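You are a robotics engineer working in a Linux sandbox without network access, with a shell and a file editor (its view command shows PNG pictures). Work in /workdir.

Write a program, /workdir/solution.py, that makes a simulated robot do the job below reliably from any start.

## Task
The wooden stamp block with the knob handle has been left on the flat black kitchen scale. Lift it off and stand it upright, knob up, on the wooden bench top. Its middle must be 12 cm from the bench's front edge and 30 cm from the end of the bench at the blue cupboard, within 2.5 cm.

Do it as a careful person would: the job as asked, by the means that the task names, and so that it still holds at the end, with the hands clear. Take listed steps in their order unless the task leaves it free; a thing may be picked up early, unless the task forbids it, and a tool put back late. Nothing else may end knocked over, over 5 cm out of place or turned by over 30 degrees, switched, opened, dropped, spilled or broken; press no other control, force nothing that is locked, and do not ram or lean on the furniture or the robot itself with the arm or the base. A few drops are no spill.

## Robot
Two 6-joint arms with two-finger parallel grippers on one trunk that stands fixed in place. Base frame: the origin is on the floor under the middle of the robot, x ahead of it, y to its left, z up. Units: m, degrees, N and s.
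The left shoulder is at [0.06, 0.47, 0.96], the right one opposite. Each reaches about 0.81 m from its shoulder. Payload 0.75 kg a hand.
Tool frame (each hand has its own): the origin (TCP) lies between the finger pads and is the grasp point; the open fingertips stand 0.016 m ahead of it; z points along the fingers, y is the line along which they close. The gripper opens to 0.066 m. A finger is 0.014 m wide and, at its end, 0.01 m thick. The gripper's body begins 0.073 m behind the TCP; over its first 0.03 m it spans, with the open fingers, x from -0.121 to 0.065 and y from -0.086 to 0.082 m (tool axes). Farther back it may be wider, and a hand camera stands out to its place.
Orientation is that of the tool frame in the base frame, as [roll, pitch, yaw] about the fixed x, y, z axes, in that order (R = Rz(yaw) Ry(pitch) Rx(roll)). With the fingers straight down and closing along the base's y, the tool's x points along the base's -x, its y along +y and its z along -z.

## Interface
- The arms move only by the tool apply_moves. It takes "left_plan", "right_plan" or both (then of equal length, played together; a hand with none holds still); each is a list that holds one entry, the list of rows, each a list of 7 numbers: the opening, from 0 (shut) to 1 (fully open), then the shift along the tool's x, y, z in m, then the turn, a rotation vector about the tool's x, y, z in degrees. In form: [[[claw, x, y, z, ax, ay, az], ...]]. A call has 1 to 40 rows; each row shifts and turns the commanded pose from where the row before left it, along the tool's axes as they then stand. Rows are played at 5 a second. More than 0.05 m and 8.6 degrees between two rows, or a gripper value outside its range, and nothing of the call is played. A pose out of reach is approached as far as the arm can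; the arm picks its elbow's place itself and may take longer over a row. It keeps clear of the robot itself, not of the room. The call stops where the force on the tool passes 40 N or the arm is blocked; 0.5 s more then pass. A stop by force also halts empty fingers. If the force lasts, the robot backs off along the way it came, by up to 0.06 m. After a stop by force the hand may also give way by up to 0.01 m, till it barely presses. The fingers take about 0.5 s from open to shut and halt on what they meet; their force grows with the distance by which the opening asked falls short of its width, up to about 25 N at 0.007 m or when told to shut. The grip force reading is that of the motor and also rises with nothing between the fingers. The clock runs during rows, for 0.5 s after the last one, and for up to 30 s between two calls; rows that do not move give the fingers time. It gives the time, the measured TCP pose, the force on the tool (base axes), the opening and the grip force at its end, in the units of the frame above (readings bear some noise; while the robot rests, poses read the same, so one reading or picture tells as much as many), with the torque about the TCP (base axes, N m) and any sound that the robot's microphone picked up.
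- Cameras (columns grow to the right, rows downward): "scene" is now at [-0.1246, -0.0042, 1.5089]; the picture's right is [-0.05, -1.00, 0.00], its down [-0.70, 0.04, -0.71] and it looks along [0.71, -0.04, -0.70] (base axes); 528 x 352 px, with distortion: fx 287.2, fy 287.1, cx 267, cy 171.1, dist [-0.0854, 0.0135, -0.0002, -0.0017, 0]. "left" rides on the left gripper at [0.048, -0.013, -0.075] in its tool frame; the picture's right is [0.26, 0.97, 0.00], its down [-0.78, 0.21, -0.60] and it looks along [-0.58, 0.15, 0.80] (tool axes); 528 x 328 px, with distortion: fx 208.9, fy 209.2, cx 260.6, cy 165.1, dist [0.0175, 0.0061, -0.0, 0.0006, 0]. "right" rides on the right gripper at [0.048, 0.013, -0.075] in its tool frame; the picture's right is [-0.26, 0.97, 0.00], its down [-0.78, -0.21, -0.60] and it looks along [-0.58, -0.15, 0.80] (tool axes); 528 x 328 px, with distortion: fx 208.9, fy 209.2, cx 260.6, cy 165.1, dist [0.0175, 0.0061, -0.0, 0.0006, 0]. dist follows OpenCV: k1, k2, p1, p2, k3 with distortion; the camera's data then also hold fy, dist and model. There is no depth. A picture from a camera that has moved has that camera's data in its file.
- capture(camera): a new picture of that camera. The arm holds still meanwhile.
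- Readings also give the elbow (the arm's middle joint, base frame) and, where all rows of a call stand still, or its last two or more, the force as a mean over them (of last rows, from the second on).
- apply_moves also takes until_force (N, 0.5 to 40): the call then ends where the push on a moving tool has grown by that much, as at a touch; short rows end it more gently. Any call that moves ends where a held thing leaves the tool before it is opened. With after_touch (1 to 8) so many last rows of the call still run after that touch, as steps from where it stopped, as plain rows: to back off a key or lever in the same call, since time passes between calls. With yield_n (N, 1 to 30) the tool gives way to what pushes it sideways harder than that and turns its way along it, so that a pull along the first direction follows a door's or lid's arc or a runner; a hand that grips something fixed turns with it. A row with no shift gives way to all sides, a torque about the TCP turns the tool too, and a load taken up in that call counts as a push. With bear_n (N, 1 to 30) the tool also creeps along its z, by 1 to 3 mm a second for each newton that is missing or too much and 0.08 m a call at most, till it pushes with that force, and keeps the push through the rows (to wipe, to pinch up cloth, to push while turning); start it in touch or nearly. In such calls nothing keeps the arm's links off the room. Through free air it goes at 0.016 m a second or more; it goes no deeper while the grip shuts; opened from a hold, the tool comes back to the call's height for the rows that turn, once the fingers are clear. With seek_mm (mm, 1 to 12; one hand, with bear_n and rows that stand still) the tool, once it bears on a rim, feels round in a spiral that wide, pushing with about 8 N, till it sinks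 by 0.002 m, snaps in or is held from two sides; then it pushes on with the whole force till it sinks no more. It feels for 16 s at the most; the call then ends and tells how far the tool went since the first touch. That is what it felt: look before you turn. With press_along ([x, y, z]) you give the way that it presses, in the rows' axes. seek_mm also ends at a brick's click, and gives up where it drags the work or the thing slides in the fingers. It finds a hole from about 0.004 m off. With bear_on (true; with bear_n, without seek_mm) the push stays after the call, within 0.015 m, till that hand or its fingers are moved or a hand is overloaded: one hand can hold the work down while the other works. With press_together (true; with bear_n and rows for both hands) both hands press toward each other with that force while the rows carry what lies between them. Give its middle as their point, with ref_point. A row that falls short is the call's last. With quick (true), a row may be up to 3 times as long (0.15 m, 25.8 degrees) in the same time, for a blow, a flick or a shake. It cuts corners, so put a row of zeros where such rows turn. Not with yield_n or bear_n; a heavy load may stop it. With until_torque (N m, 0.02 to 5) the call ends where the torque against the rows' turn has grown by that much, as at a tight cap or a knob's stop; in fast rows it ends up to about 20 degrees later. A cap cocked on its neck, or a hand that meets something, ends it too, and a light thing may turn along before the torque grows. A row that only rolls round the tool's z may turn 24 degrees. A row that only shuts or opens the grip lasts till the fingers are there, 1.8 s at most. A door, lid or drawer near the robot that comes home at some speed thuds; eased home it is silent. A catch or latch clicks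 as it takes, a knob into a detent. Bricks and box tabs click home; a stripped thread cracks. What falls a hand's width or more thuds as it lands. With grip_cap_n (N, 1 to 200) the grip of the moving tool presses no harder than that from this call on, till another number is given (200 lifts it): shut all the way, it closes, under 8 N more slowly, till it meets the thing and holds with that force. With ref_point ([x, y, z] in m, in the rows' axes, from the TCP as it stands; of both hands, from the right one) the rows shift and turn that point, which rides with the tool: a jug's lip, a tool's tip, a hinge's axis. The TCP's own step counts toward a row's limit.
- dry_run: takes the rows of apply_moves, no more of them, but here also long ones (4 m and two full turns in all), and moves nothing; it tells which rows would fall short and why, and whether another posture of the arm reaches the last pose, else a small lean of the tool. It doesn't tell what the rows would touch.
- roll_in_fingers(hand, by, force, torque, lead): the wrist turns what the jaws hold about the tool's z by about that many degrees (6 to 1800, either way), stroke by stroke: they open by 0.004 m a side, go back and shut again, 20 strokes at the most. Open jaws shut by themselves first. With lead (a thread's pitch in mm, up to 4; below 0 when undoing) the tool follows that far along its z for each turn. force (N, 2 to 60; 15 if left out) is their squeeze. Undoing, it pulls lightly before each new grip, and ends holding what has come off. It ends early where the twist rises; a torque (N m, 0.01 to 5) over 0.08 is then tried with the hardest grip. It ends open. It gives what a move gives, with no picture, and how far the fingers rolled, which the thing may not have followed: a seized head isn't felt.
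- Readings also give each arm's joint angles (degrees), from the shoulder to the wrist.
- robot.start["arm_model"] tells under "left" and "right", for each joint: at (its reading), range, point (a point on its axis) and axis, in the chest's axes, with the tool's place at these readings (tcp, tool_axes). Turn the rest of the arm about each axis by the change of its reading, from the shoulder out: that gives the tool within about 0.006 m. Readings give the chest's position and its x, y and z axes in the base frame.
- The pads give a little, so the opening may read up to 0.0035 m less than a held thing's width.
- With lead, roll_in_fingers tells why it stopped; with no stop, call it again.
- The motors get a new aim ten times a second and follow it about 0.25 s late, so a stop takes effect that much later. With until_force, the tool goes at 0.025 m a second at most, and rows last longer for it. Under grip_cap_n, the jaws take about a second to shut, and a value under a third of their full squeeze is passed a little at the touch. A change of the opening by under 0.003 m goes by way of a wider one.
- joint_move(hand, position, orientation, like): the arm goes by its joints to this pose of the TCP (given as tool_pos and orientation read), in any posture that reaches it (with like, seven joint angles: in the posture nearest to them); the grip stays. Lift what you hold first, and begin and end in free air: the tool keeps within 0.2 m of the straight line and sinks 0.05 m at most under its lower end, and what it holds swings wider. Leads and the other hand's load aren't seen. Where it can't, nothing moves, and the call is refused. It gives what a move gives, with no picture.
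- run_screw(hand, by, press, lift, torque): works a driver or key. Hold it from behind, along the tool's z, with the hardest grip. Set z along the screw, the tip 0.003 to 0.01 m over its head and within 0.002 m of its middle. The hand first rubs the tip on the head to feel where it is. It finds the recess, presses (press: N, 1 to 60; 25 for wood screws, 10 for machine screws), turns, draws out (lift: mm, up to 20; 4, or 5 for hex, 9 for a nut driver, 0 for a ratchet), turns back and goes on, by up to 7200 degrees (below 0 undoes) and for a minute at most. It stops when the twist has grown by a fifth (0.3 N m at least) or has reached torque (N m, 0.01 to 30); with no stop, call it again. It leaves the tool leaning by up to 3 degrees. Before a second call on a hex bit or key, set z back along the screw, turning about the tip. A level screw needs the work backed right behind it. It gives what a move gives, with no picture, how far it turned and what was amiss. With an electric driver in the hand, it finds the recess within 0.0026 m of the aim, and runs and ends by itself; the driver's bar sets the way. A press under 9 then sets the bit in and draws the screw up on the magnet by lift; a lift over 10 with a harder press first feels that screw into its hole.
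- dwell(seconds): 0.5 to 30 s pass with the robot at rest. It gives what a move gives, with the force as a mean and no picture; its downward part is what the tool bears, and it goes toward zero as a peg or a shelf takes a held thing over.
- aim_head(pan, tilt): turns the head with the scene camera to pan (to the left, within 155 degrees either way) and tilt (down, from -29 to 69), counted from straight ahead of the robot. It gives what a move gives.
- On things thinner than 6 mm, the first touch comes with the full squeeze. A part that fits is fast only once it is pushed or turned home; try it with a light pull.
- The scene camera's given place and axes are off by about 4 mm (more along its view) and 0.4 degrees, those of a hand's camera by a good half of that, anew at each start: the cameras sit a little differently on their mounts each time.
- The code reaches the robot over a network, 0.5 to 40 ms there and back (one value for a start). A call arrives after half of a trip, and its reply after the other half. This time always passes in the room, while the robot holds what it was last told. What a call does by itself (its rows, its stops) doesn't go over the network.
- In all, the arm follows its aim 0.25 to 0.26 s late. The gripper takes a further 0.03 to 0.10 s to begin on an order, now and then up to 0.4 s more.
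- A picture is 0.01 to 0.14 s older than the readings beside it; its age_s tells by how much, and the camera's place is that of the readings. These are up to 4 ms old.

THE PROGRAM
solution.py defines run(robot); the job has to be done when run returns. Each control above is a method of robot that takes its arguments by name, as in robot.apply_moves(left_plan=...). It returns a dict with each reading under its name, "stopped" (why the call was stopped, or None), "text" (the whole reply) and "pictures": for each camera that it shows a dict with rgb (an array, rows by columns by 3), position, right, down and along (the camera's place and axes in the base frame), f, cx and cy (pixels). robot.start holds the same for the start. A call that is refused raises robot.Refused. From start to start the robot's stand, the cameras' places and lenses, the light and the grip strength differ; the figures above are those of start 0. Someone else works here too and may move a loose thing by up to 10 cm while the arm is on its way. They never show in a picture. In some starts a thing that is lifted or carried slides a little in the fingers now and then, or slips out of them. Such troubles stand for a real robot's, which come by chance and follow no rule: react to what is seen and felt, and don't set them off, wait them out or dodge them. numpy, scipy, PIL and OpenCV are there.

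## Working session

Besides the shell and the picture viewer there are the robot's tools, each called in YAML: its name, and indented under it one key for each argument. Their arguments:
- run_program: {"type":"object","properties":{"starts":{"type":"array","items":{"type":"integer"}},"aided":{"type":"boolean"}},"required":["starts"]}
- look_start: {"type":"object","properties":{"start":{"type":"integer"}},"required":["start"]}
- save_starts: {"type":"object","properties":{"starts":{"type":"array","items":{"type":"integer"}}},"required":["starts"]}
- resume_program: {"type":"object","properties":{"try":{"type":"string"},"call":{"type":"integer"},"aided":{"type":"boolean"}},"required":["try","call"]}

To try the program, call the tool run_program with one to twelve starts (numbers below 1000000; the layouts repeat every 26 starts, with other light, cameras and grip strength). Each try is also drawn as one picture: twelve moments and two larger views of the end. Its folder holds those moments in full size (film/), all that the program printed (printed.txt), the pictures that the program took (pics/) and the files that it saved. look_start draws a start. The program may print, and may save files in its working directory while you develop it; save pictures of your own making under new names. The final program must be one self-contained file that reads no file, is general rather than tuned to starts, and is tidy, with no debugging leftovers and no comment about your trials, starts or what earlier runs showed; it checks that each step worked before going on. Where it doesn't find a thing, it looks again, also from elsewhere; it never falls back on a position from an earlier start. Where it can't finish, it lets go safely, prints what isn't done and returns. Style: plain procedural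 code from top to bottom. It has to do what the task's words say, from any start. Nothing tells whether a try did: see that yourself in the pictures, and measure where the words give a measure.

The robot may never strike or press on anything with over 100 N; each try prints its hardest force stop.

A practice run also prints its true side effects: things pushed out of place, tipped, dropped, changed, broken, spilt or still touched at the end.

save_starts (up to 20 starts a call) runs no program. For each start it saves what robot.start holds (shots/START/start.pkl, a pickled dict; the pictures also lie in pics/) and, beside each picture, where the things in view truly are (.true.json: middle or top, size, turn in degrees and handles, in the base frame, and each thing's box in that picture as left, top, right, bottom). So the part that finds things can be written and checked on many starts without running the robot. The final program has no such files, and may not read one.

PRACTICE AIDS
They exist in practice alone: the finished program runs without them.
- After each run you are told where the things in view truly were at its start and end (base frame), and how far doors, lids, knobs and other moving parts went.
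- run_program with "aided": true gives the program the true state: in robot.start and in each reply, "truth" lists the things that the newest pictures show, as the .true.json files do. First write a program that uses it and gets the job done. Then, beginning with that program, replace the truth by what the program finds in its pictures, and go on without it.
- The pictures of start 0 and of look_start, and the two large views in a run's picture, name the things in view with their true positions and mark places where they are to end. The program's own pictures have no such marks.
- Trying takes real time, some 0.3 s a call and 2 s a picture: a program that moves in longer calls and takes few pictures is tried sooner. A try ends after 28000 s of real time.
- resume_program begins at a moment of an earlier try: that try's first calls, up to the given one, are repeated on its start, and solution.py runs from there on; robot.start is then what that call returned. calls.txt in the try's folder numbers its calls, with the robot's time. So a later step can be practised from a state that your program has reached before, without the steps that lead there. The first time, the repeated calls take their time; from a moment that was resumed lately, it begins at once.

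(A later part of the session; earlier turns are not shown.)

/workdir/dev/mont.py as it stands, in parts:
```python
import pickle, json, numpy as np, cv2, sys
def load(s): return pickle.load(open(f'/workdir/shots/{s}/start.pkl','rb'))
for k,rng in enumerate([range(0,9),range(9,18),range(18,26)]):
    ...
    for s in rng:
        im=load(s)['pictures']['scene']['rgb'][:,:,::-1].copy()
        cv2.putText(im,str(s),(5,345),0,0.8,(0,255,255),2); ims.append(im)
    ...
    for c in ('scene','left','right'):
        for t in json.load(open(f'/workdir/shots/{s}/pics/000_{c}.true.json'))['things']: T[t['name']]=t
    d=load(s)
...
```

View /workdir/dev/m0.png

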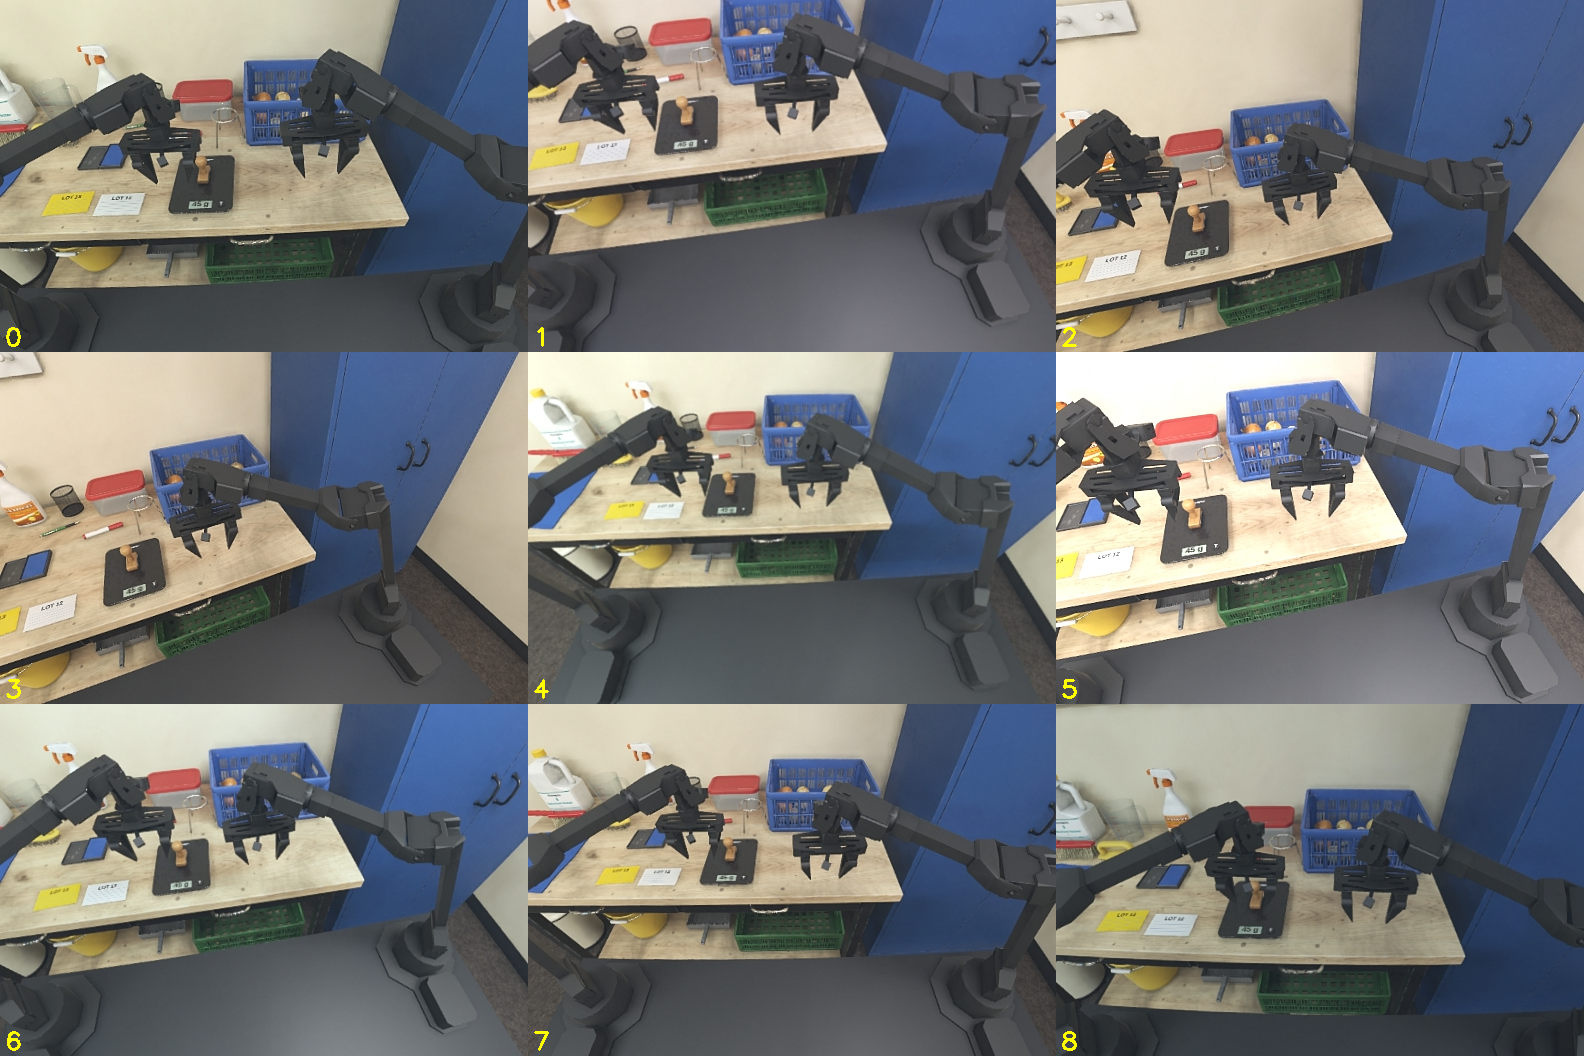

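View /workdir/dev/m1.png

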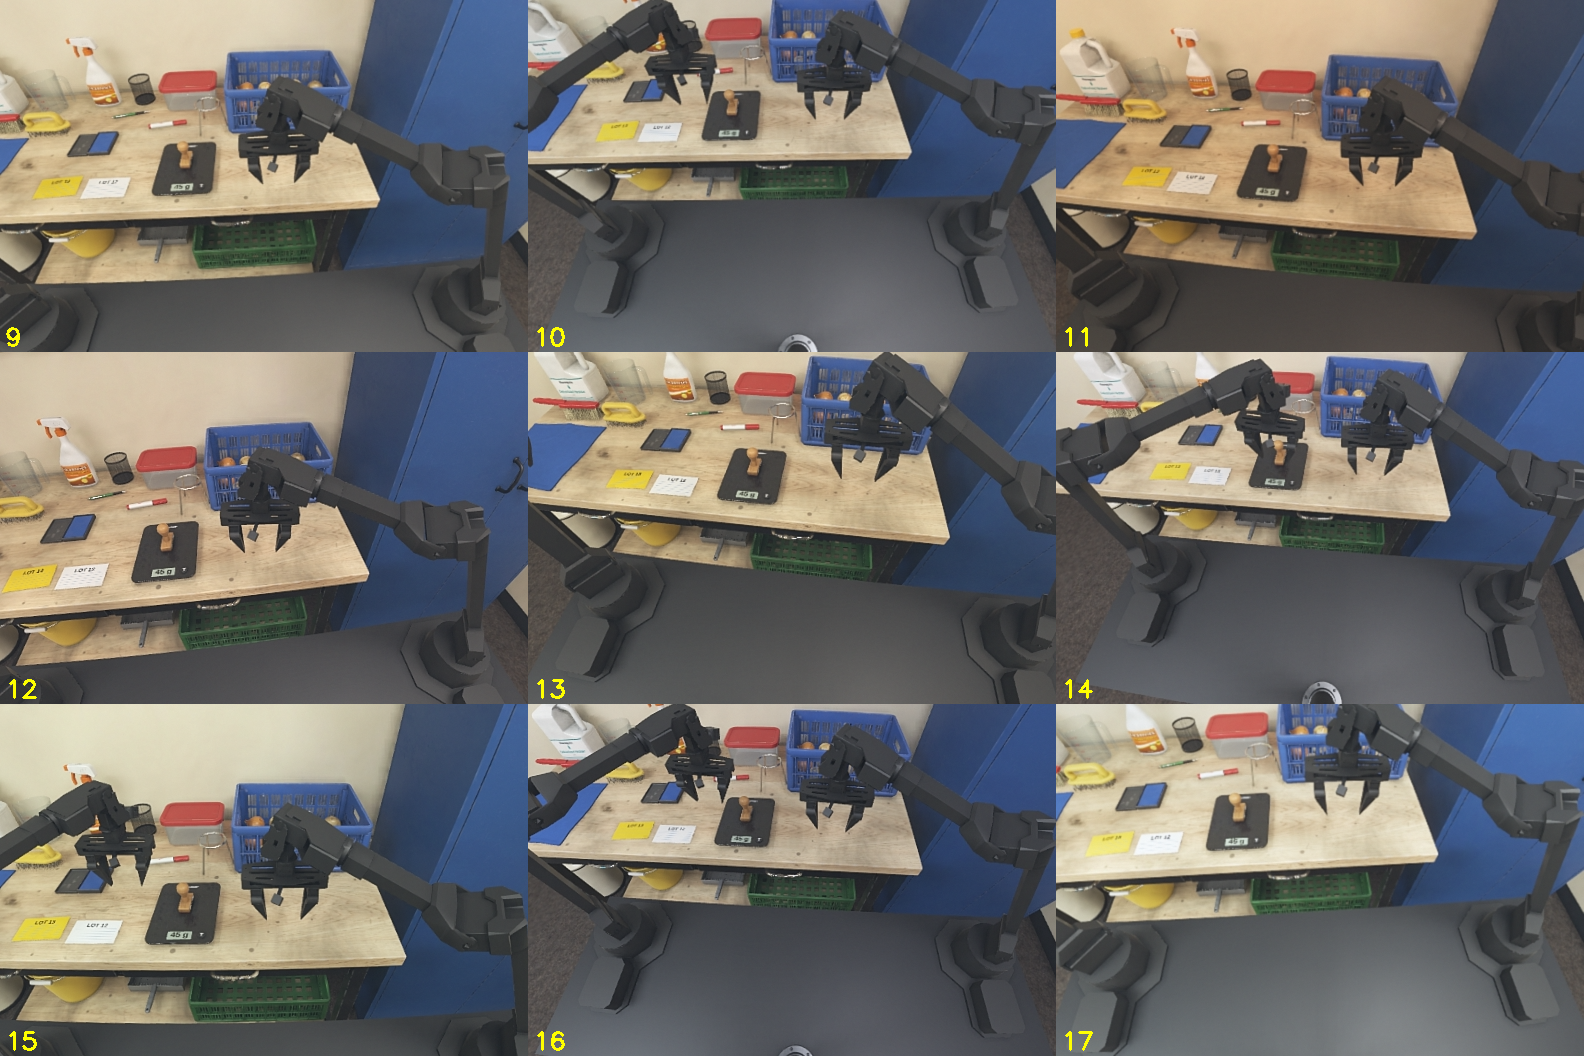

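View /workdir/dev/m2.png

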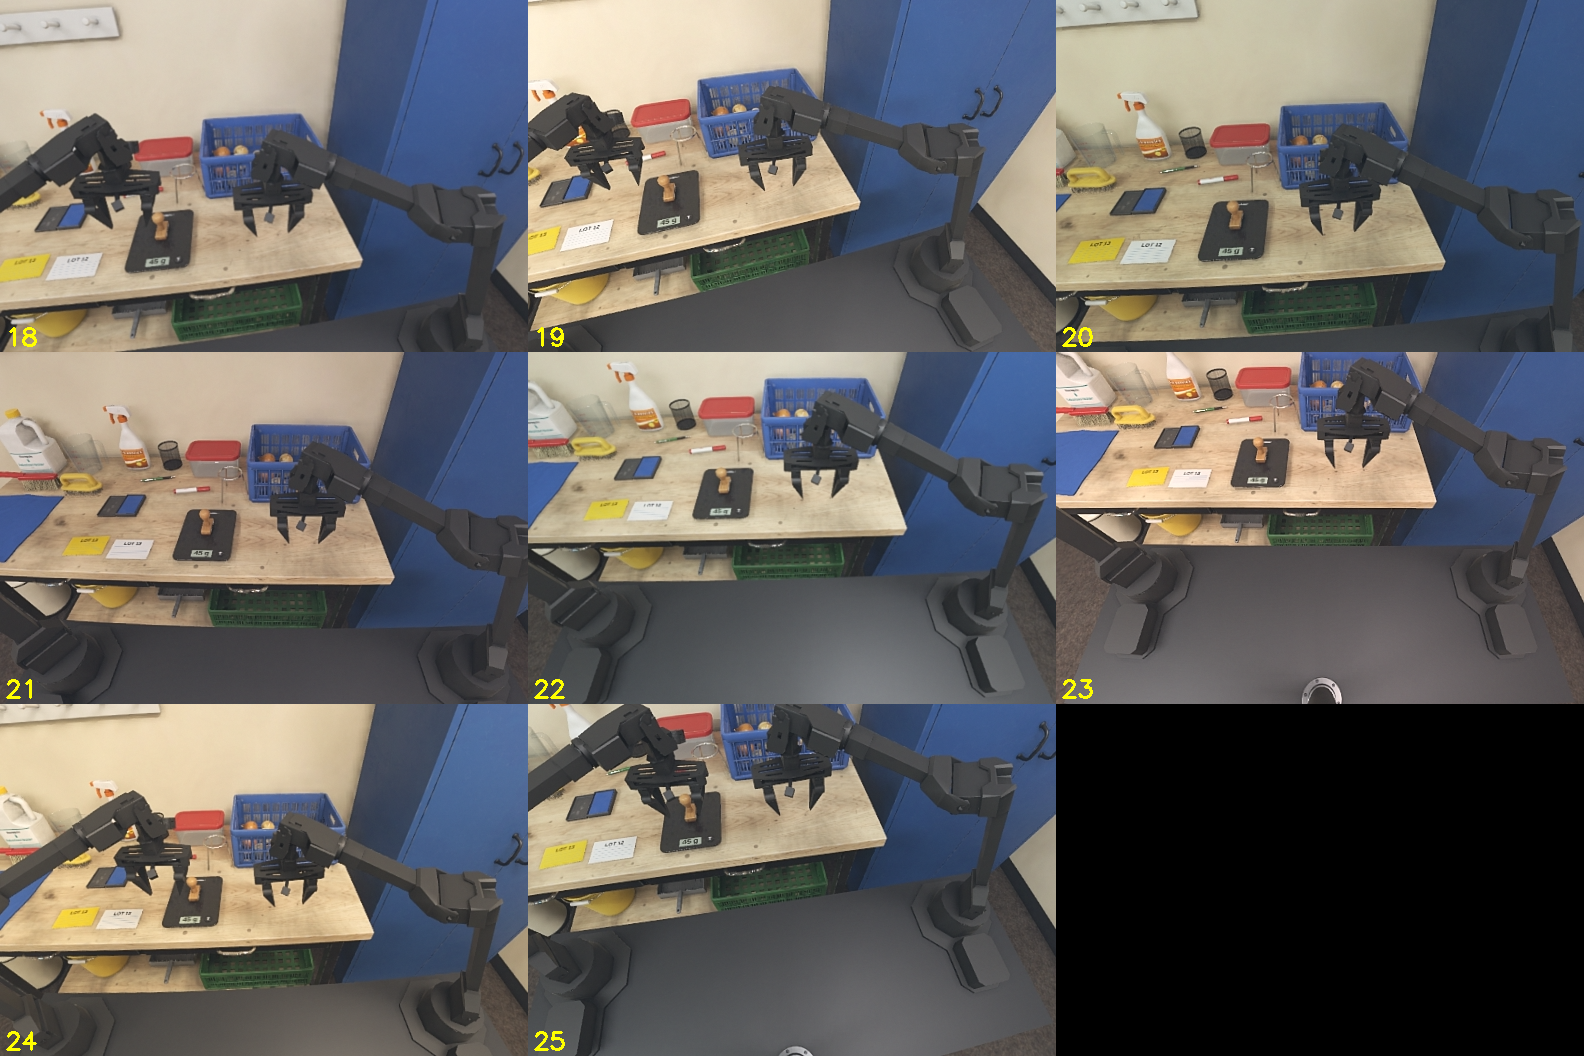

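```bash
cd /workdir; cat > dev/m2.py <<'E'
import pickle, json, numpy as np, cv2, sys
def load(s): return pickle.load(open(f'/workdir/shots/{s}/start.pkl','rb'))
for s in range(26):
    d=load(s)
    print(s,d['left_tool_pos'],d['left_orientation'],d['left_joint angles'],'|',d['right_tool_pos'],d['right_orientation'], d['left_gripper_width'],d['right_gripper_width'],d['pictures']['scene']['f'],d['pictures']['left']['f'],d['pictures']['scene']['rgb'].shape,d['pictures']['left']['rgb'].shape)
for cam in ('left','right'):
  ims=[]
  for s in [0,1,2,3,4,5,8,9,14,15,16,25]:
    im=load(s)['pictures'][cam]['rgb'][:,:,::-1].copy()
    im=cv2.resize(im,(528,328))
    cv2.putText(im,str(s),(5,320),0,0.8,(0,255,255),2); ims.append(im)
  cv2.imwrite(f'/workdir/dev/m{cam}.png',np.vstack([np.hstack(ims[i:i+3]) for i in (0,3,6,9)]))
names={}
for s in range(26):
    for c in ('scene','left','right'):
        for t in json.load(open(f'/workdir/shots/{s}/pics/000_{c}.true.json'))['things']:
            if s in (2,5,8,10,11,12,13,14,15,16,17,18,19,20,21,22,23,24,25): names.setdefault(t['name'],set()).add(json.dumps({k:v for k,v in t.items() if k in('centre','top','size','yaw','foot_top_z')}))
for n,v in names.items():
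    print(n); 
    for x in list(v)[:3]: print('   ',x)
E
python3 dev/m2.py
```

```text
0 [0.3083, 0.176, 1.0776] [179.4, -0.3, 179.9] [49.9, 5.5, 0.0, 79.8, -0.1, 95.3, 49.8] | [0.2652, -0.1167, 1.1247] [-179.6, -0.3, -179.9] 0.0661 0.066 287.2 208.9 (352, 528, 3) (328, 528, 3)
1 [0.3331, 0.2535, 1.0776] [179.6, -0.5, 179.9] [38.4, -1.6, 0.0, 88.6, 0.0, 93.7, 38.3] | [0.278, -0.0819, 1.0761] [-179.3, -0.4, -180.0] 0.066 0.066 288.2 208.9 (352, 528, 3) (328, 528, 3)
2 [0.2854, 0.2101, 1.1392] [179.6, -0.3, 180.0] [49.0, -0.6, 0.0, 75.5, 0.0, 105.7, 49.0] | [0.2778, -0.0829, 1.0763] [-179.4, -0.4, -179.9] 0.066 0.0659 263.1 208.9 (352, 528, 3) (328, 528, 3)
3 [0.3131, 0.7329, 1.0661] [-178.5, -1.4, 180.0] [-46.1, 2.4, 0.0, 85.9, 0.0, 93.7, -46.1] | [0.2806, -0.0729, 1.0762] [-179.3, -0.4, -179.9] 0.0659 0.066 251.9 208.9 (352, 528, 3) (328, 528, 3)
4 [0.3355, 0.2498, 1.0776] [179.6, -0.5, 179.9] [38.6, -0.7, 0.0, 87.6, 0.0, 93.8, 38.5] | [0.2823, -0.0663, 1.0765] [-179.4, -0.3, -179.9] 0.0658 0.0659 237.2 208.9 (352, 528, 3) (328, 528, 3)
5 [0.286, 0.2098, 1.1265] [179.6, -0.3, 179.9] [49.0, -1.1, 0.0, 78.5, 0.0, 103.1, 48.9] | [0.2764, -0.0886, 1.0763] [-179.3, -0.3, 180.0] 0.0657 0.0661 294.1 208.9 (352, 528, 3) (328, 528, 3)
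6 [0.3068, 0.1779, 1.1104] [179.5, -0.4, -180.0] [49.8, 5.9, 0.0, 72.9, 0.1, 101.8, 49.8] | [0.2799, -0.0757, 1.0759] [-179.3, -0.4, -179.9] 0.0662 0.0662 256.7 208.9 (352, 528, 3) (328, 528, 3)
7 [0.3522, 0.226, 1.0773] [179.6, -0.5, 180.0] [39.8, 4.7, 0.0, 80.9, 0.1, 95.1, 39.8] | [0.2756, -0.0907, 1.0765] [-179.4, -0.4, 180.0] 0.0661 0.066 251.7 208.9 (352, 528, 3) (328, 528, 3)
8 [0.3148, 0.1632, 1.0767] [179.4, -0.5, 180.0] [50.3, 8.4, 0.0, 76.1, 0.0, 96.2, 50.3] | [0.2765, -0.0876, 1.0764] [-179.3, -0.3, -180.0] 0.0663 0.0662 290.4 208.9 (352, 528, 3) (328, 528, 3)
9 [0.2869, 0.7556, 1.0636] [-178.4, -1.4, -179.9] [-51.5, 2.4, 0.0, 86.4, -0.1, 93.3, -51.5] | [0.2845, -0.0559, 1.0765] [-179.4, -0.4, -179.9] 0.066 0.0662 284.6 208.9 (352, 528, 3) (328, 528, 3)
10 [0.338, 0.2455, 1.078] [179.7, -0.6, -180.0] [38.8, 0.1, 0.0, 86.6, 0.1, 94.0, 38.8] | [0.2789, -0.0802, 1.0764] [-179.4, -0.4, -179.9] 0.066 0.0661 251.6 208.9 (352, 528, 3) (328, 528, 3)
11 [0.2819, 0.7594, 1.0652] [-178.3, -1.3, -180.0] [-52.5, 2.5, 0.0, 86.1, 0.0, 93.6, -52.5] | [0.2827, -0.0647, 1.0759] [-179.3, -0.4, -179.9] 0.0662 0.0659 287.3 208.9 (352, 528, 3) (328, 528, 3)
12 [0.2819, 0.7595, 1.0655] [-178.5, -1.2, -179.9] [-52.5, 2.3, 0.0, 86.2, -0.1, 93.4, -52.5] | [0.284, -0.0597, 1.0758] [-179.4, -0.4, -179.9] 0.0659 0.0662 283.6 208.9 (352, 528, 3) (328, 528, 3)
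13 [0.2817, 0.7593, 1.0656] [-178.5, -1.3, -179.9] [-52.5, 2.3, 0.0, 86.2, -0.1, 93.5, -52.4] | [0.281, -0.0714, 1.1091] [-179.4, -0.4, -180.0] 0.0661 0.066 278.1 208.9 (352, 528, 3) (328, 528, 3)
14 [0.3121, 0.1687, 1.0774] [179.5, -0.4, -180.0] [50.1, 7.2, 0.0, 77.7, 0.0, 95.9, 50.1] | [0.2817, -0.0686, 1.0763] [-179.4, -0.3, 180.0] 0.0664 0.0662 241.5 208.9 (352, 528, 3) (328, 528, 3)
15 [0.387, 0.2926, 1.0779] [179.6, -0.5, 179.9] [28.5, 3.0, 0.0, 83.0, -0.1, 94.7, 28.4] | [0.2866, -0.0438, 1.076] [-179.3, -0.4, -179.9] 0.0662 0.0661 306.9 208.9 (352, 528, 3) (328, 528, 3)
16 [0.3614, 0.261, 1.0774] [179.6, -0.5, -180.0] [34.8, 2.0, 0.0, 84.4, 0.0, 94.4, 34.7] | [0.2842, -0.0587, 1.0766] [-179.5, -0.3, -179.8] 0.0658 0.066 246.8 208.9 (352, 528, 3) (328, 528, 3)
17 [0.2823, 0.7601, 1.0933] [-178.4, -1.2, -179.9] [-52.5, 2.9, 0.0, 80.1, -0.1, 99.0, -52.4] | [0.2806, -0.0742, 1.1054] [-179.5, -0.3, -179.9] 0.066 0.0662 277.1 208.9 (352, 528, 3) (328, 528, 3)
18 [0.296, 0.1957, 1.1328] [179.5, -0.4, 180.0] [49.3, 2.7, 0.0, 72.7, 0.0, 105.2, 49.3] | [0.2753, -0.0923, 1.0966] [-179.5, -0.4, -179.8] 0.0659 0.066 274.0 208.9 (352, 528, 3) (328, 528, 3)
19 [0.3776, 0.2557, 1.0779] [179.7, -0.6, 179.9] [34.0, 5.1, 0.0, 80.3, 0.1, 95.3, 33.9] | [0.2755, -0.0924, 1.0764] [-179.3, -0.3, -179.9] 0.066 0.066 262.1 208.9 (352, 528, 3) (328, 528, 3)
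20 [0.2816, 0.7591, 1.0654] [-178.3, -1.3, 180.0] [-52.5, 2.4, 0.0, 86.2, 0.0, 93.6, -52.5] | [0.283, -0.0628, 1.0765] [-179.3, -0.3, 180.0] 0.0661 0.0662 289.3 208.9 (352, 528, 3) (328, 528, 3)
21 [0.2811, 0.7596, 1.0646] [-178.4, -1.4, -179.9] [-52.6, 2.3, 0.0, 86.3, -0.2, 93.4, -52.5] | [0.2808, -0.0712, 1.0768] [-179.3, -0.3, -179.9] 0.066 0.0661 263.4 208.9 (352, 528, 3) (328, 528, 3)
22 [0.2816, 0.7597, 1.0654] [-178.5, -1.3, -179.9] [-52.5, 2.4, 0.0, 86.1, -0.1, 93.5, -52.4] | [0.2812, -0.0708, 1.0767] [-179.3, -0.3, -180.0] 0.0659 0.0659 254.9 208.9 (352, 528, 3) (328, 528, 3)
23 [0.2825, 0.76, 1.0968] [-178.3, -1.3, -180.0] [-52.5, 3.1, 0.0, 79.2, -0.1, 99.9, -52.5] | [0.2835, -0.0611, 1.0755] [-179.3, -0.3, -180.0] 0.0661 0.0661 244.8 208.9 (352, 528, 3) (328, 528, 3)
24 [0.2908, 0.2026, 1.1204] [179.6, -0.2, -180.0] [49.2, 0.3, 0.0, 78.1, 0.0, 102.1, 49.2] | [0.2798, -0.0757, 1.0765] [-179.3, -0.4, -179.9] 0.066 0.066 250.3 208.9 (352, 528, 3) (328, 528, 3)
25 [0.3152, 0.1623, 1.0771] [179.4, -0.4, 179.9] [50.4, 8.6, 0.0, 75.9, 0.0, 96.3, 50.2] | [0.2808, -0.072, 1.0772] [-179.5, -0.3, -180.0] 0.0659 0.0661 266.2 208.9 (352, 528, 3) (328, 528, 3)
rubber stamp
    {"centre": [0.462, 0.2, 0.957], "size": [0.062, 0.032, 0.078], "yaw": 0.0, "foot_top_z": [0.918, 0.996]}
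packing bench top
    {"top": [0.619, 0.4, 0.9], "size": [1.488, 0.638], "yaw": -90.0}
kitchen scale tare button
    {"centre": [0.358, 0.145, 0.919]}
kitchen scale
    {"centre": [0.444, 0.2, 0.909], "size": [0.17, 0.22, 0.018], "yaw": -90.0, "foot_top_z": [0.9, 0.918]}
lot card
    {"centre": [0.384, 0.43, 0.901], "size": [0.127, 0.076, 0.002], "yaw": -90.0, "foot_top_z": [0.9, 0.902]}
    {"centre": [0.394, 0.58, 0.901], "size": [0.127, 0.076, 0.002], "yaw": -86.0, "foot_top_z": [0.9, 0.902]}
right packing bench drawer
    {"centre": [0.492, 0.071, 0.778]}
small onion
    {"centre": [0.657, -0.094, 0.938], "size": [0.046, 0.046, 0.053], "yaw": 0.0, "foot_top_z": [0.912, 0.965]}
large sizing ring
    {"centre": [0.66, 0.136, 0.949], "size": [0.113, 0.109, 0.1], "yaw": 0.0, "foot_top_z": [0.899, 0.999]}
onion
    {"centre": [0.664, -0.191, 0.939], "size": [0.059, 0.055, 0.054], "yaw": 0.0, "foot_top_z": [0.912, 0.966]}
    {"centre": [0.666, -0.024, 0.941], "size": [0.066, 0.064, 0.059], "yaw": 0.0, "foot_top_z": [0.912, 0.971]}
    {"centre": [0.716, -0.143, 0.942], "size": [0.062, 0.063, 0.061], "yaw": 0.0, "foot_top_z": [0.912, 0.973]}
marker pen
    {"centre": [0.674, 0.3, 0.909], "size": [0.135, 0.02, 0.018], "yaw": -82.0, "foot_top_z": [0.9, 0.918]}
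ink pad
    {"centre": [0.584, 0.54, 0.908], "size": [0.11, 0.144, 0.016], "yaw": 0.0, "foot_top_z": [0.9, 0.916]}
microfibre cloth
    {"centre": [0.485, 0.969, 0.903]}
left packing bench drawer
    {"centre": [0.492, 0.729, 0.778]}
scrubbing brush
    {"centre": [0.674, 0.733, 0.942], "size": [0.163, 0.063, 0.084], "yaw": -90.0, "foot_top_z": [0.9, 0.984]}
pen
    {"centre": [0.754, 0.46, 0.905], "size": [0.142, 0.012, 0.01], "yaw": -78.0, "foot_top_z": [0.9, 0.91]}
lid
    {"centre": [0.824, 0.23, 0.996], "size": [0.21, 0.14, 0.017], "yaw": -90.0, "foot_top_z": [0.988, 1.005]}
```

View /workdir/dev/mleft.png

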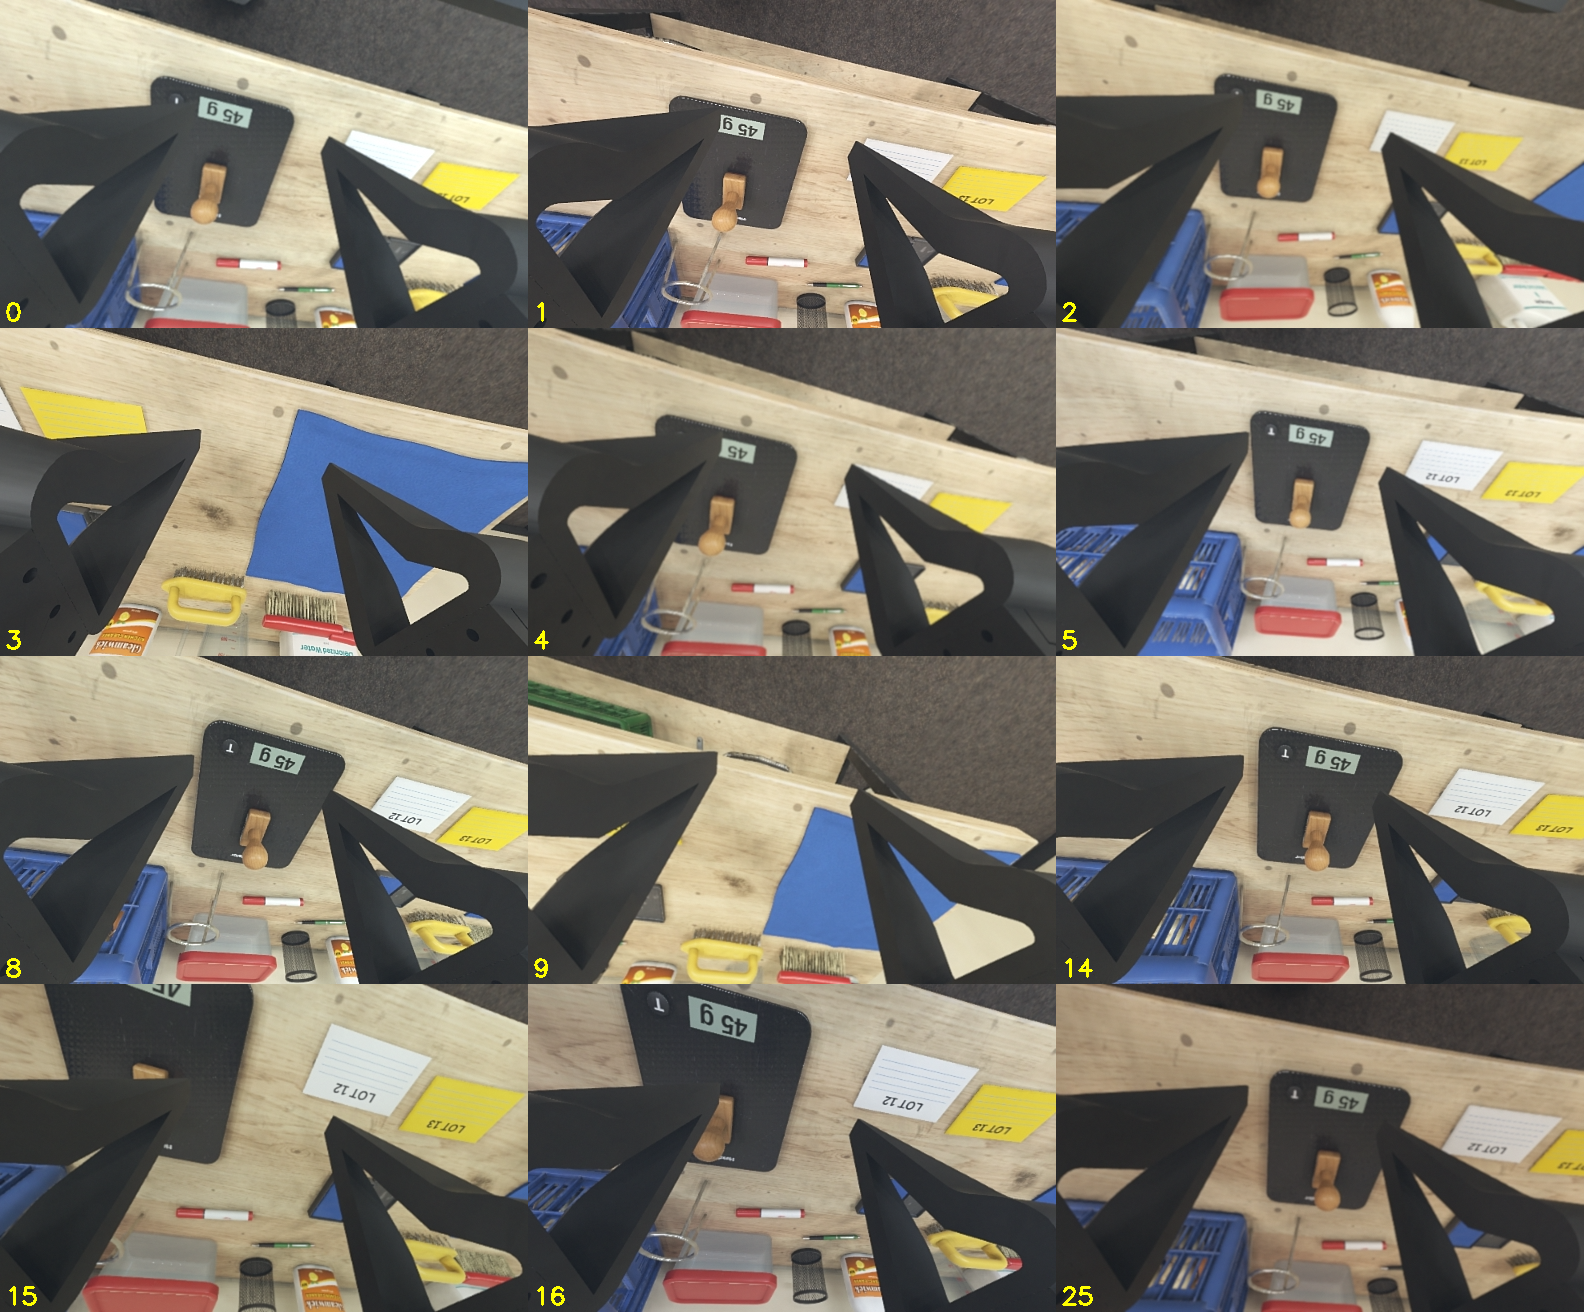

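```bash
cd /workdir; cat > dev/m3.py <<'E'
import pickle, json, numpy as np, cv2, sys
from scipy.spatial.transform import Rotation as Ro
np.set_printoptions(precision=4,suppress=True,linewidth=200)
def load(s): return pickle.load(open(f'/workdir/shots/{s}/start.pkl','rb'))
def proj(p,X):
    R=np.array([p['right'],p['down'],p['along']]); q=(np.atleast_2d(X)-p['position'])@R.T
    K=np.array([[p['f'],0,p['cx']],[0,p['fy'],p['cy']],[0,0,1]])
    return cv2.projectPoints(q,np.zeros(3),np.zeros(3),K,np.array(p['dist']))[0].reshape(-1,2)
crops=[]
for s in range(26):
    d=load(s)
    for h in ('left','right'):
        R=Ro.from_euler('xyz',d[h+'_orientation'],degrees=True).as_matrix(); p=d['pictures'][h]
        print(s,h,R.T@(p['position']-d[h+'_tool_pos']),R.T@p['along'],R.T@p['right'],p['f'],p['cx'],p['cy'],end=' | ')
    print()
    T={t['name']:t for t in json.load(open(f'/workdir/shots/{s}/pics/000_scene.true.json'))['things']}
    p=d['pictures']['scene']; u=proj(p,T['rubber stamp']['centre'])[0].round().astype(int)
    c=p['rgb'][u[1]-25:u[1]+25,u[0]-20:u[0]+20,::-1]
    c=cv2.resize(c,None,fx=5,fy=5,interpolation=cv2.INTER_CUBIC)
    x,y,z=T['rubber stamp']['centre']
    for P in [(x,y,.996),(x,y,.979),(x-.031,y-.016,.918),(x-.031,y+.016,.918)]:
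        v=(proj(p,np.array(P))[0]-u+[20.5,25.5])*5
        cv2.circle(c,tuple(v.astype(int)),2,(0,255,0),-1)
    crops.append(c)
while len(crops)<28: crops.append(crops[0]*0)
cv2.imwrite('dev/crops.png',np.vstack([np.hstack(crops[i:i+7]) for i in range(0,28,7)]))
E
python3 dev/m3.py
```

```text
0 left [ 0.0476 -0.0129 -0.0753] [-0.5759  0.1524  0.8031] [0.2565 0.9665 0.0005] 208.9 260.6 165.1 | 0 right [ 0.0464  0.0128 -0.0741] [-0.5766 -0.1534  0.8024] [-0.2566  0.9665  0.0004] 208.9 260.6 165.1 | 
1 left [ 0.0473 -0.0126 -0.0754] [-0.5776  0.1534  0.8017] [ 0.2568  0.9665 -0.0001] 208.9 260.6 165.1 | 1 right [ 0.0473  0.0144 -0.0741] [-0.5776 -0.1526  0.8019] [-0.2554  0.9669  0.0001] 208.9 260.6 165.1 | 
2 left [ 0.0477 -0.0125 -0.0753] [-0.5764  0.1523  0.803 ] [ 0.254   0.9672 -0.0011] 208.9 260.6 165.1 | 2 right [ 0.0466  0.0113 -0.0739] [-0.5771 -0.1528  0.8022] [-0.2569  0.9664 -0.0006] 208.9 260.6 165.1 | 
3 left [ 0.048  -0.0127 -0.0753] [-0.5766  0.1545  0.8024] [ 0.2573  0.9663 -0.0011] 208.9 260.6 165.1 | 3 right [ 0.0491  0.0117 -0.0739] [-0.5777 -0.1501  0.8023] [-0.2542  0.9671 -0.0021] 208.9 260.6 165.1 | 
4 left [ 0.0473 -0.0125 -0.0751] [-0.5762  0.1539  0.8026] [ 0.2571  0.9664 -0.0006] 208.9 260.6 165.1 | 4 right [ 0.049   0.0141 -0.0737] [-0.577  -0.1521  0.8024] [-0.2558  0.9667 -0.0007] 208.9 260.6 165.1 | 
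5 left [ 0.0476 -0.0126 -0.0755] [-0.5772  0.153   0.8022] [ 0.256   0.9667 -0.0002] 208.9 260.6 165.1 | 5 right [ 0.049   0.0141 -0.0739] [-0.5772 -0.1522  0.8023] [-0.2558  0.9667 -0.0005] 208.9 260.6 165.1 | 
6 left [ 0.0478 -0.0126 -0.0752] [-0.5748  0.1525  0.804 ] [0.2567 0.9665 0.0002] 208.9 260.6 165.1 | 6 right [ 0.0473  0.0115 -0.0741] [-0.5761 -0.1532  0.8029] [-0.256   0.9666  0.0008] 208.9 260.6 165.1 | 
7 left [ 0.0482 -0.0126 -0.0755] [-0.5767  0.1518  0.8027] [0.2565 0.9666 0.0013] 208.9 260.6 165.1 | 7 right [ 0.0497  0.0117 -0.0737] [-0.5776 -0.1533  0.8018] [-0.255   0.967   0.0012] 208.9 260.6 165.1 | 
8 left [ 0.048  -0.0125 -0.0752] [-0.5754  0.1537  0.8033] [ 0.2581  0.9662 -0.    ] 208.9 260.6 165.1 | 8 right [ 0.0485  0.0114 -0.074 ] [-0.5754 -0.151   0.8038] [-0.2537  0.9673  0.0003] 208.9 260.6 165.1 | 
9 left [ 0.048  -0.0125 -0.0753] [-0.577   0.1533  0.8022] [ 0.2561  0.9666 -0.0003] 208.9 260.6 165.1 | 9 right [ 0.0465  0.0119 -0.074 ] [-0.5771 -0.1522  0.8023] [-0.256   0.9667 -0.0006] 208.9 260.6 165.1 | 
10 left [ 0.0477 -0.012  -0.0753] [-0.576   0.152   0.8031] [0.2567 0.9665 0.0011] 208.9 260.6 165.1 | 10 right [ 0.0491  0.0147 -0.0737] [-0.5758 -0.155   0.8027] [-0.2563  0.9666  0.0028] 208.9 260.6 165.1 | 
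11 left [ 0.0477 -0.012  -0.0753] [-0.5766  0.1533  0.8025] [0.2571 0.9664 0.0002] 208.9 260.6 165.1 | 11 right [ 0.05    0.0129 -0.0735] [-0.5774 -0.1517  0.8022] [-0.2552  0.9669 -0.0009] 208.9 260.6 165.1 | 
12 left [ 0.0478 -0.0126 -0.0751] [-0.5765  0.1539  0.8024] [ 0.2559  0.9667 -0.0015] 208.9 260.6 165.1 | 12 right [ 0.0491  0.0132 -0.0742] [-0.5762 -0.1524  0.8029] [-0.2559  0.9667 -0.0002] 208.9 260.6 165.1 | 
13 left [ 0.0478 -0.0126 -0.0753] [-0.5769  0.1521  0.8025] [0.2576 0.9663 0.002 ] 208.9 260.6 165.1 | 13 right [ 0.0497  0.012  -0.0737] [-0.5776 -0.1531  0.8018] [-0.2542  0.9672  0.0017] 208.9 260.6 165.1 | 
14 left [ 0.0472 -0.0125 -0.0754] [-0.5755  0.1531  0.8034] [0.2575 0.9663 0.0002] 208.9 260.6 165.1 | 14 right [ 0.0475  0.0145 -0.0738] [-0.576  -0.1524  0.8031] [-0.2547  0.9671  0.0008] 208.9 260.6 165.1 | 
15 left [ 0.0478 -0.0127 -0.0752] [-0.5772  0.1522  0.8023] [0.2559 0.9667 0.0008] 208.9 260.6 165.1 | 15 right [ 0.0487  0.0111 -0.0736] [-0.5772 -0.1532  0.8021] [-0.2568  0.9664 -0.0002] 208.9 260.6 165.1 | 
16 left [ 0.0475 -0.0129 -0.0751] [-0.5764  0.155   0.8023] [ 0.2568  0.9664 -0.0022] 208.9 260.6 165.1 | 16 right [ 0.0461  0.0144 -0.0739] [-0.5767 -0.1513  0.8028] [-0.2547  0.967  -0.0007] 208.9 260.6 165.1 | 
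17 left [ 0.0474 -0.013  -0.0755] [-0.5771  0.1531  0.8022] [ 0.2553  0.9668 -0.0009] 208.9 260.6 165.1 | 17 right [ 0.0456  0.013  -0.0735] [-0.577  -0.1525  0.8024] [-0.256   0.9667 -0.0004] 208.9 260.6 165.1 | 
18 left [ 0.0476 -0.013  -0.0752] [-0.5774  0.1507  0.8024] [0.2549 0.9669 0.0018] 208.9 260.6 165.1 | 18 right [ 0.0459  0.0118 -0.0735] [-0.5773 -0.1553  0.8016] [-0.2573  0.9664  0.002 ] 208.9 260.6 165.1 | 
19 left [ 0.048  -0.0128 -0.0751] [-0.5767  0.153   0.8025] [0.2583 0.9661 0.0014] 208.9 260.6 165.1 | 19 right [ 0.0468  0.0113 -0.074 ] [-0.577  -0.1527  0.8023] [-0.2555  0.9668  0.0004] 208.9 260.6 165.1 | 
20 left [ 0.0473 -0.0126 -0.0753] [-0.5766  0.1527  0.8028] [0.2577 0.9663 0.0013] 208.9 260.6 165.1 | 20 right [ 0.0465  0.0137 -0.0739] [-0.5775 -0.1521  0.8021] [-0.2547  0.9671  0.0001] 208.9 260.6 165.1 | 
21 left [ 0.0472 -0.0125 -0.0751] [-0.5764  0.1534  0.8026] [ 0.2562  0.9666 -0.0006] 208.9 260.6 165.1 | 21 right [ 0.0475  0.015  -0.0736] [-0.5761 -0.1519  0.8032] [-0.2555  0.9668 -0.0003] 208.9 260.6 165.1 | 
22 left [ 0.0476 -0.0125 -0.0751] [-0.5778  0.152   0.802 ] [0.2567 0.9665 0.0016] 208.9 260.6 165.1 | 22 right [ 0.0491  0.012  -0.0738] [-0.5786 -0.1523  0.8013] [-0.2547  0.967  -0.0001] 208.9 260.6 165.1 | 
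23 left [ 0.0479 -0.0124 -0.0752] [-0.5765  0.1529  0.8027] [ 0.2561  0.9667 -0.0003] 208.9 260.6 165.1 | 23 right [ 0.0498  0.0123 -0.0737] [-0.5764 -0.1529  0.8027] [-0.256   0.9667  0.0004] 208.9 260.6 165.1 | 
24 left [ 0.0475 -0.0129 -0.0755] [-0.5762  0.1528  0.8029] [0.2563 0.9665 0.0001] 208.9 260.6 165.1 | 24 right [ 0.0458  0.0134 -0.0738] [-0.5778 -0.1514  0.802 ] [-0.2548  0.967  -0.001 ] 208.9 260.6 165.1 | 
25 left [ 0.0481 -0.0126 -0.0753] [-0.5765  0.1527  0.8027] [0.2566 0.9665 0.0005] 208.9 260.6 165.1 | 25 right [ 0.0482  0.0111 -0.0739] [-0.5768 -0.1531  0.8024] [-0.2556  0.9667  0.0007] 208.9 260.6 165.1 | 
```

View /workdir/dev/crops.png

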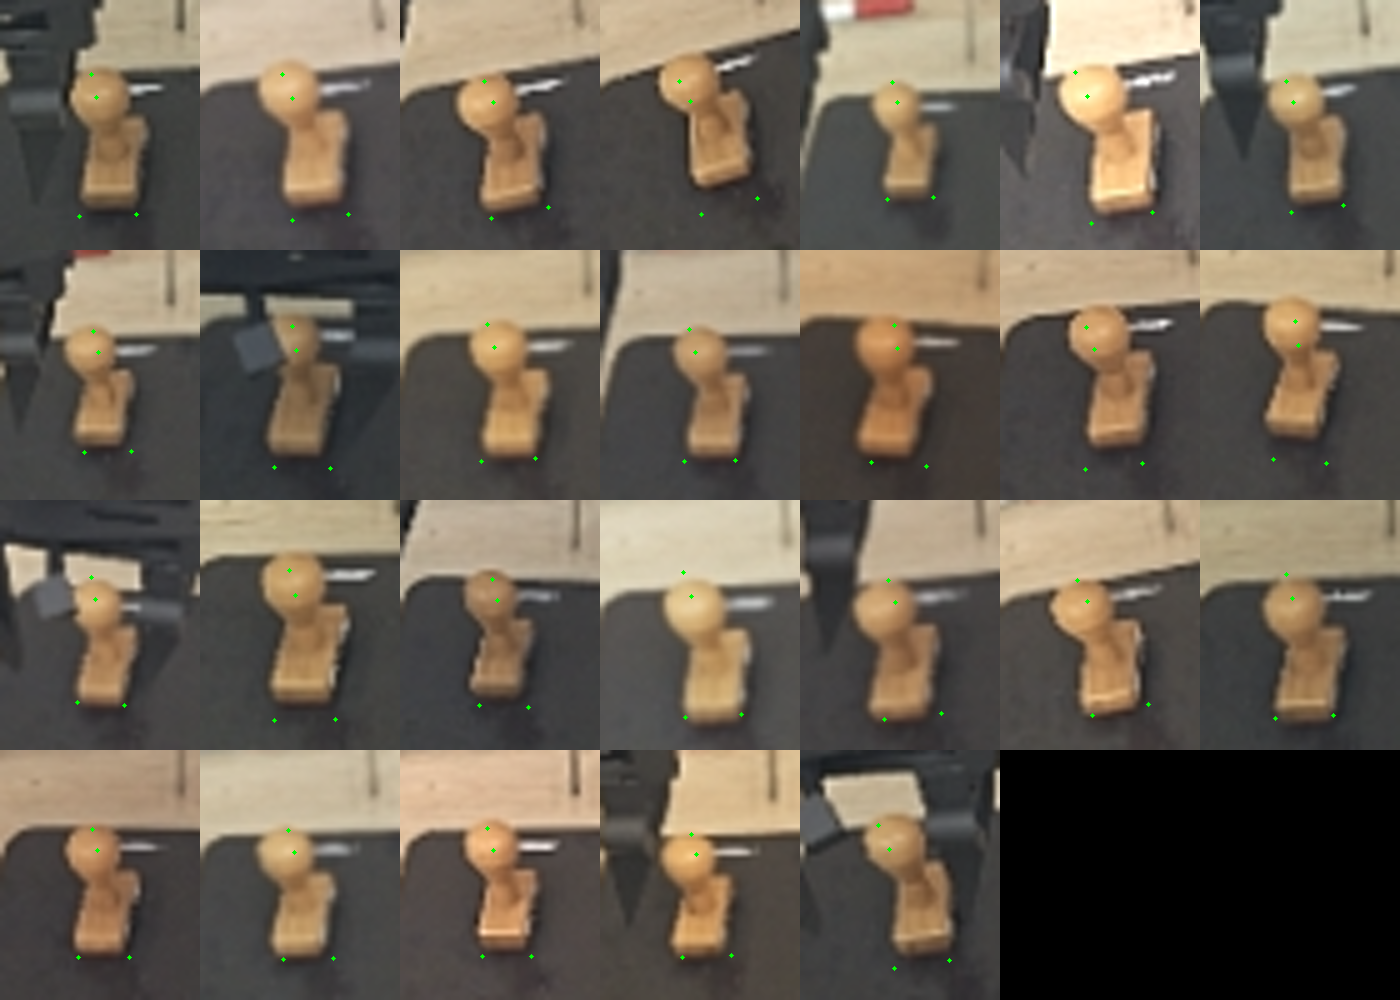

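```bash
cd /workdir; cat > dev/lib.py <<'E'
import pickle, json, numpy as np, cv2, sys
from scipy.spatial.transform import Rotation as Ro
np.set_printoptions(precision=4,suppress=True,linewidth=200)
def load(s): return pickle.load(open(f'/workdir/shots/{s}/start.pkl','rb'))
def truth(s):
    T={}
    for c in ('scene','left','right'):
        for t in json.load(open(f'/workdir/shots/{s}/pics/000_{c}.true.json'))['things']: T[t['name']]=t
    return T
def loadpic(png):
    p=json.load(open(png[:-4]+'.json')); p={k:(np.array(v) if isinstance(v,list) else v) for k,v in p.items()}
    p['rgb']=cv2.imread(png)[:,:,::-1].copy(); return p
def proj(p,X):
    R=np.array([p['right'],p['down'],p['along']]); q=(np.atleast_2d(X)-p['position'])@R.T
    K=np.array([[p['f'],0,p['cx']],[0,p['fy'],p['cy']],[0,0,1]])
    return cv2.projectPoints(q,np.zeros(3),np.zeros(3),K,np.array(p['dist']))[0].reshape(-1,2)
def ray(p,uv):
    K=np.array([[p['f'],0,p['cx']],[0,p['fy'],p['cy']],[0,0,1]])
    n=cv2.undistortPoints(np.array(uv,float).reshape(-1,1,2),K,np.array(p['dist'])).reshape(-1,2)
    R=np.array([p['right'],p['down'],p['along']])
    return np.c_[n,np.ones(len(n))]@R
def onplane(p,uv,z):
    r=ray(p,uv); return p['position']+r*((z-p['position'][2])/r[:,2:])
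def grid(ims,n):
    ims=list(ims)
    while len(ims)%n: ims.append(ims[0]*0)
    return np.vstack([np.hstack(ims[i:i+n]) for i in range(0,len(ims),n)])
E
cat > dev/m4.py <<'E'
from lib import *
ims=[]
for s in (0,3,5,9,11,17,21,23):
    p=load(s)['pictures']['scene']; b=truth(s)['packing bench top']['top']
    xs=np.arange(0.50,0.22,-0.001)+b[0]-0.619; ys=np.arange(0.25,-0.5,-0.001)+b[1]-0.35
    X,Y=np.meshgrid(xs,ys,indexing='ij'); uv=proj(p,np.c_[X.ravel(),Y.ravel(),np.full(X.size,.9)]).reshape(*X.shape,2).astype(np.float32)
    im=cv2.remap(p['rgb'][:,:,::-1],uv[...,0],uv[...,1],cv2.INTER_CUBIC)
    im[200,::10]=(0,0,255); im[::10,644]=(0,0,255)
    ims.append(im)
cv2.imwrite('/workdir/dev/top.png',grid(ims,2))
p=load(3)['pictures']['scene']
print(onplane(p,[(415,196)],0))
p=load(5)['pictures']['scene']
print(onplane(p,[(1563-1056,570-352)],0))
E
cd dev; python3 m4.py
```

```text
[[ 0.6431 -1.728   0.    ]]
[[ 0.4275 -1.7111  0.    ]]
```

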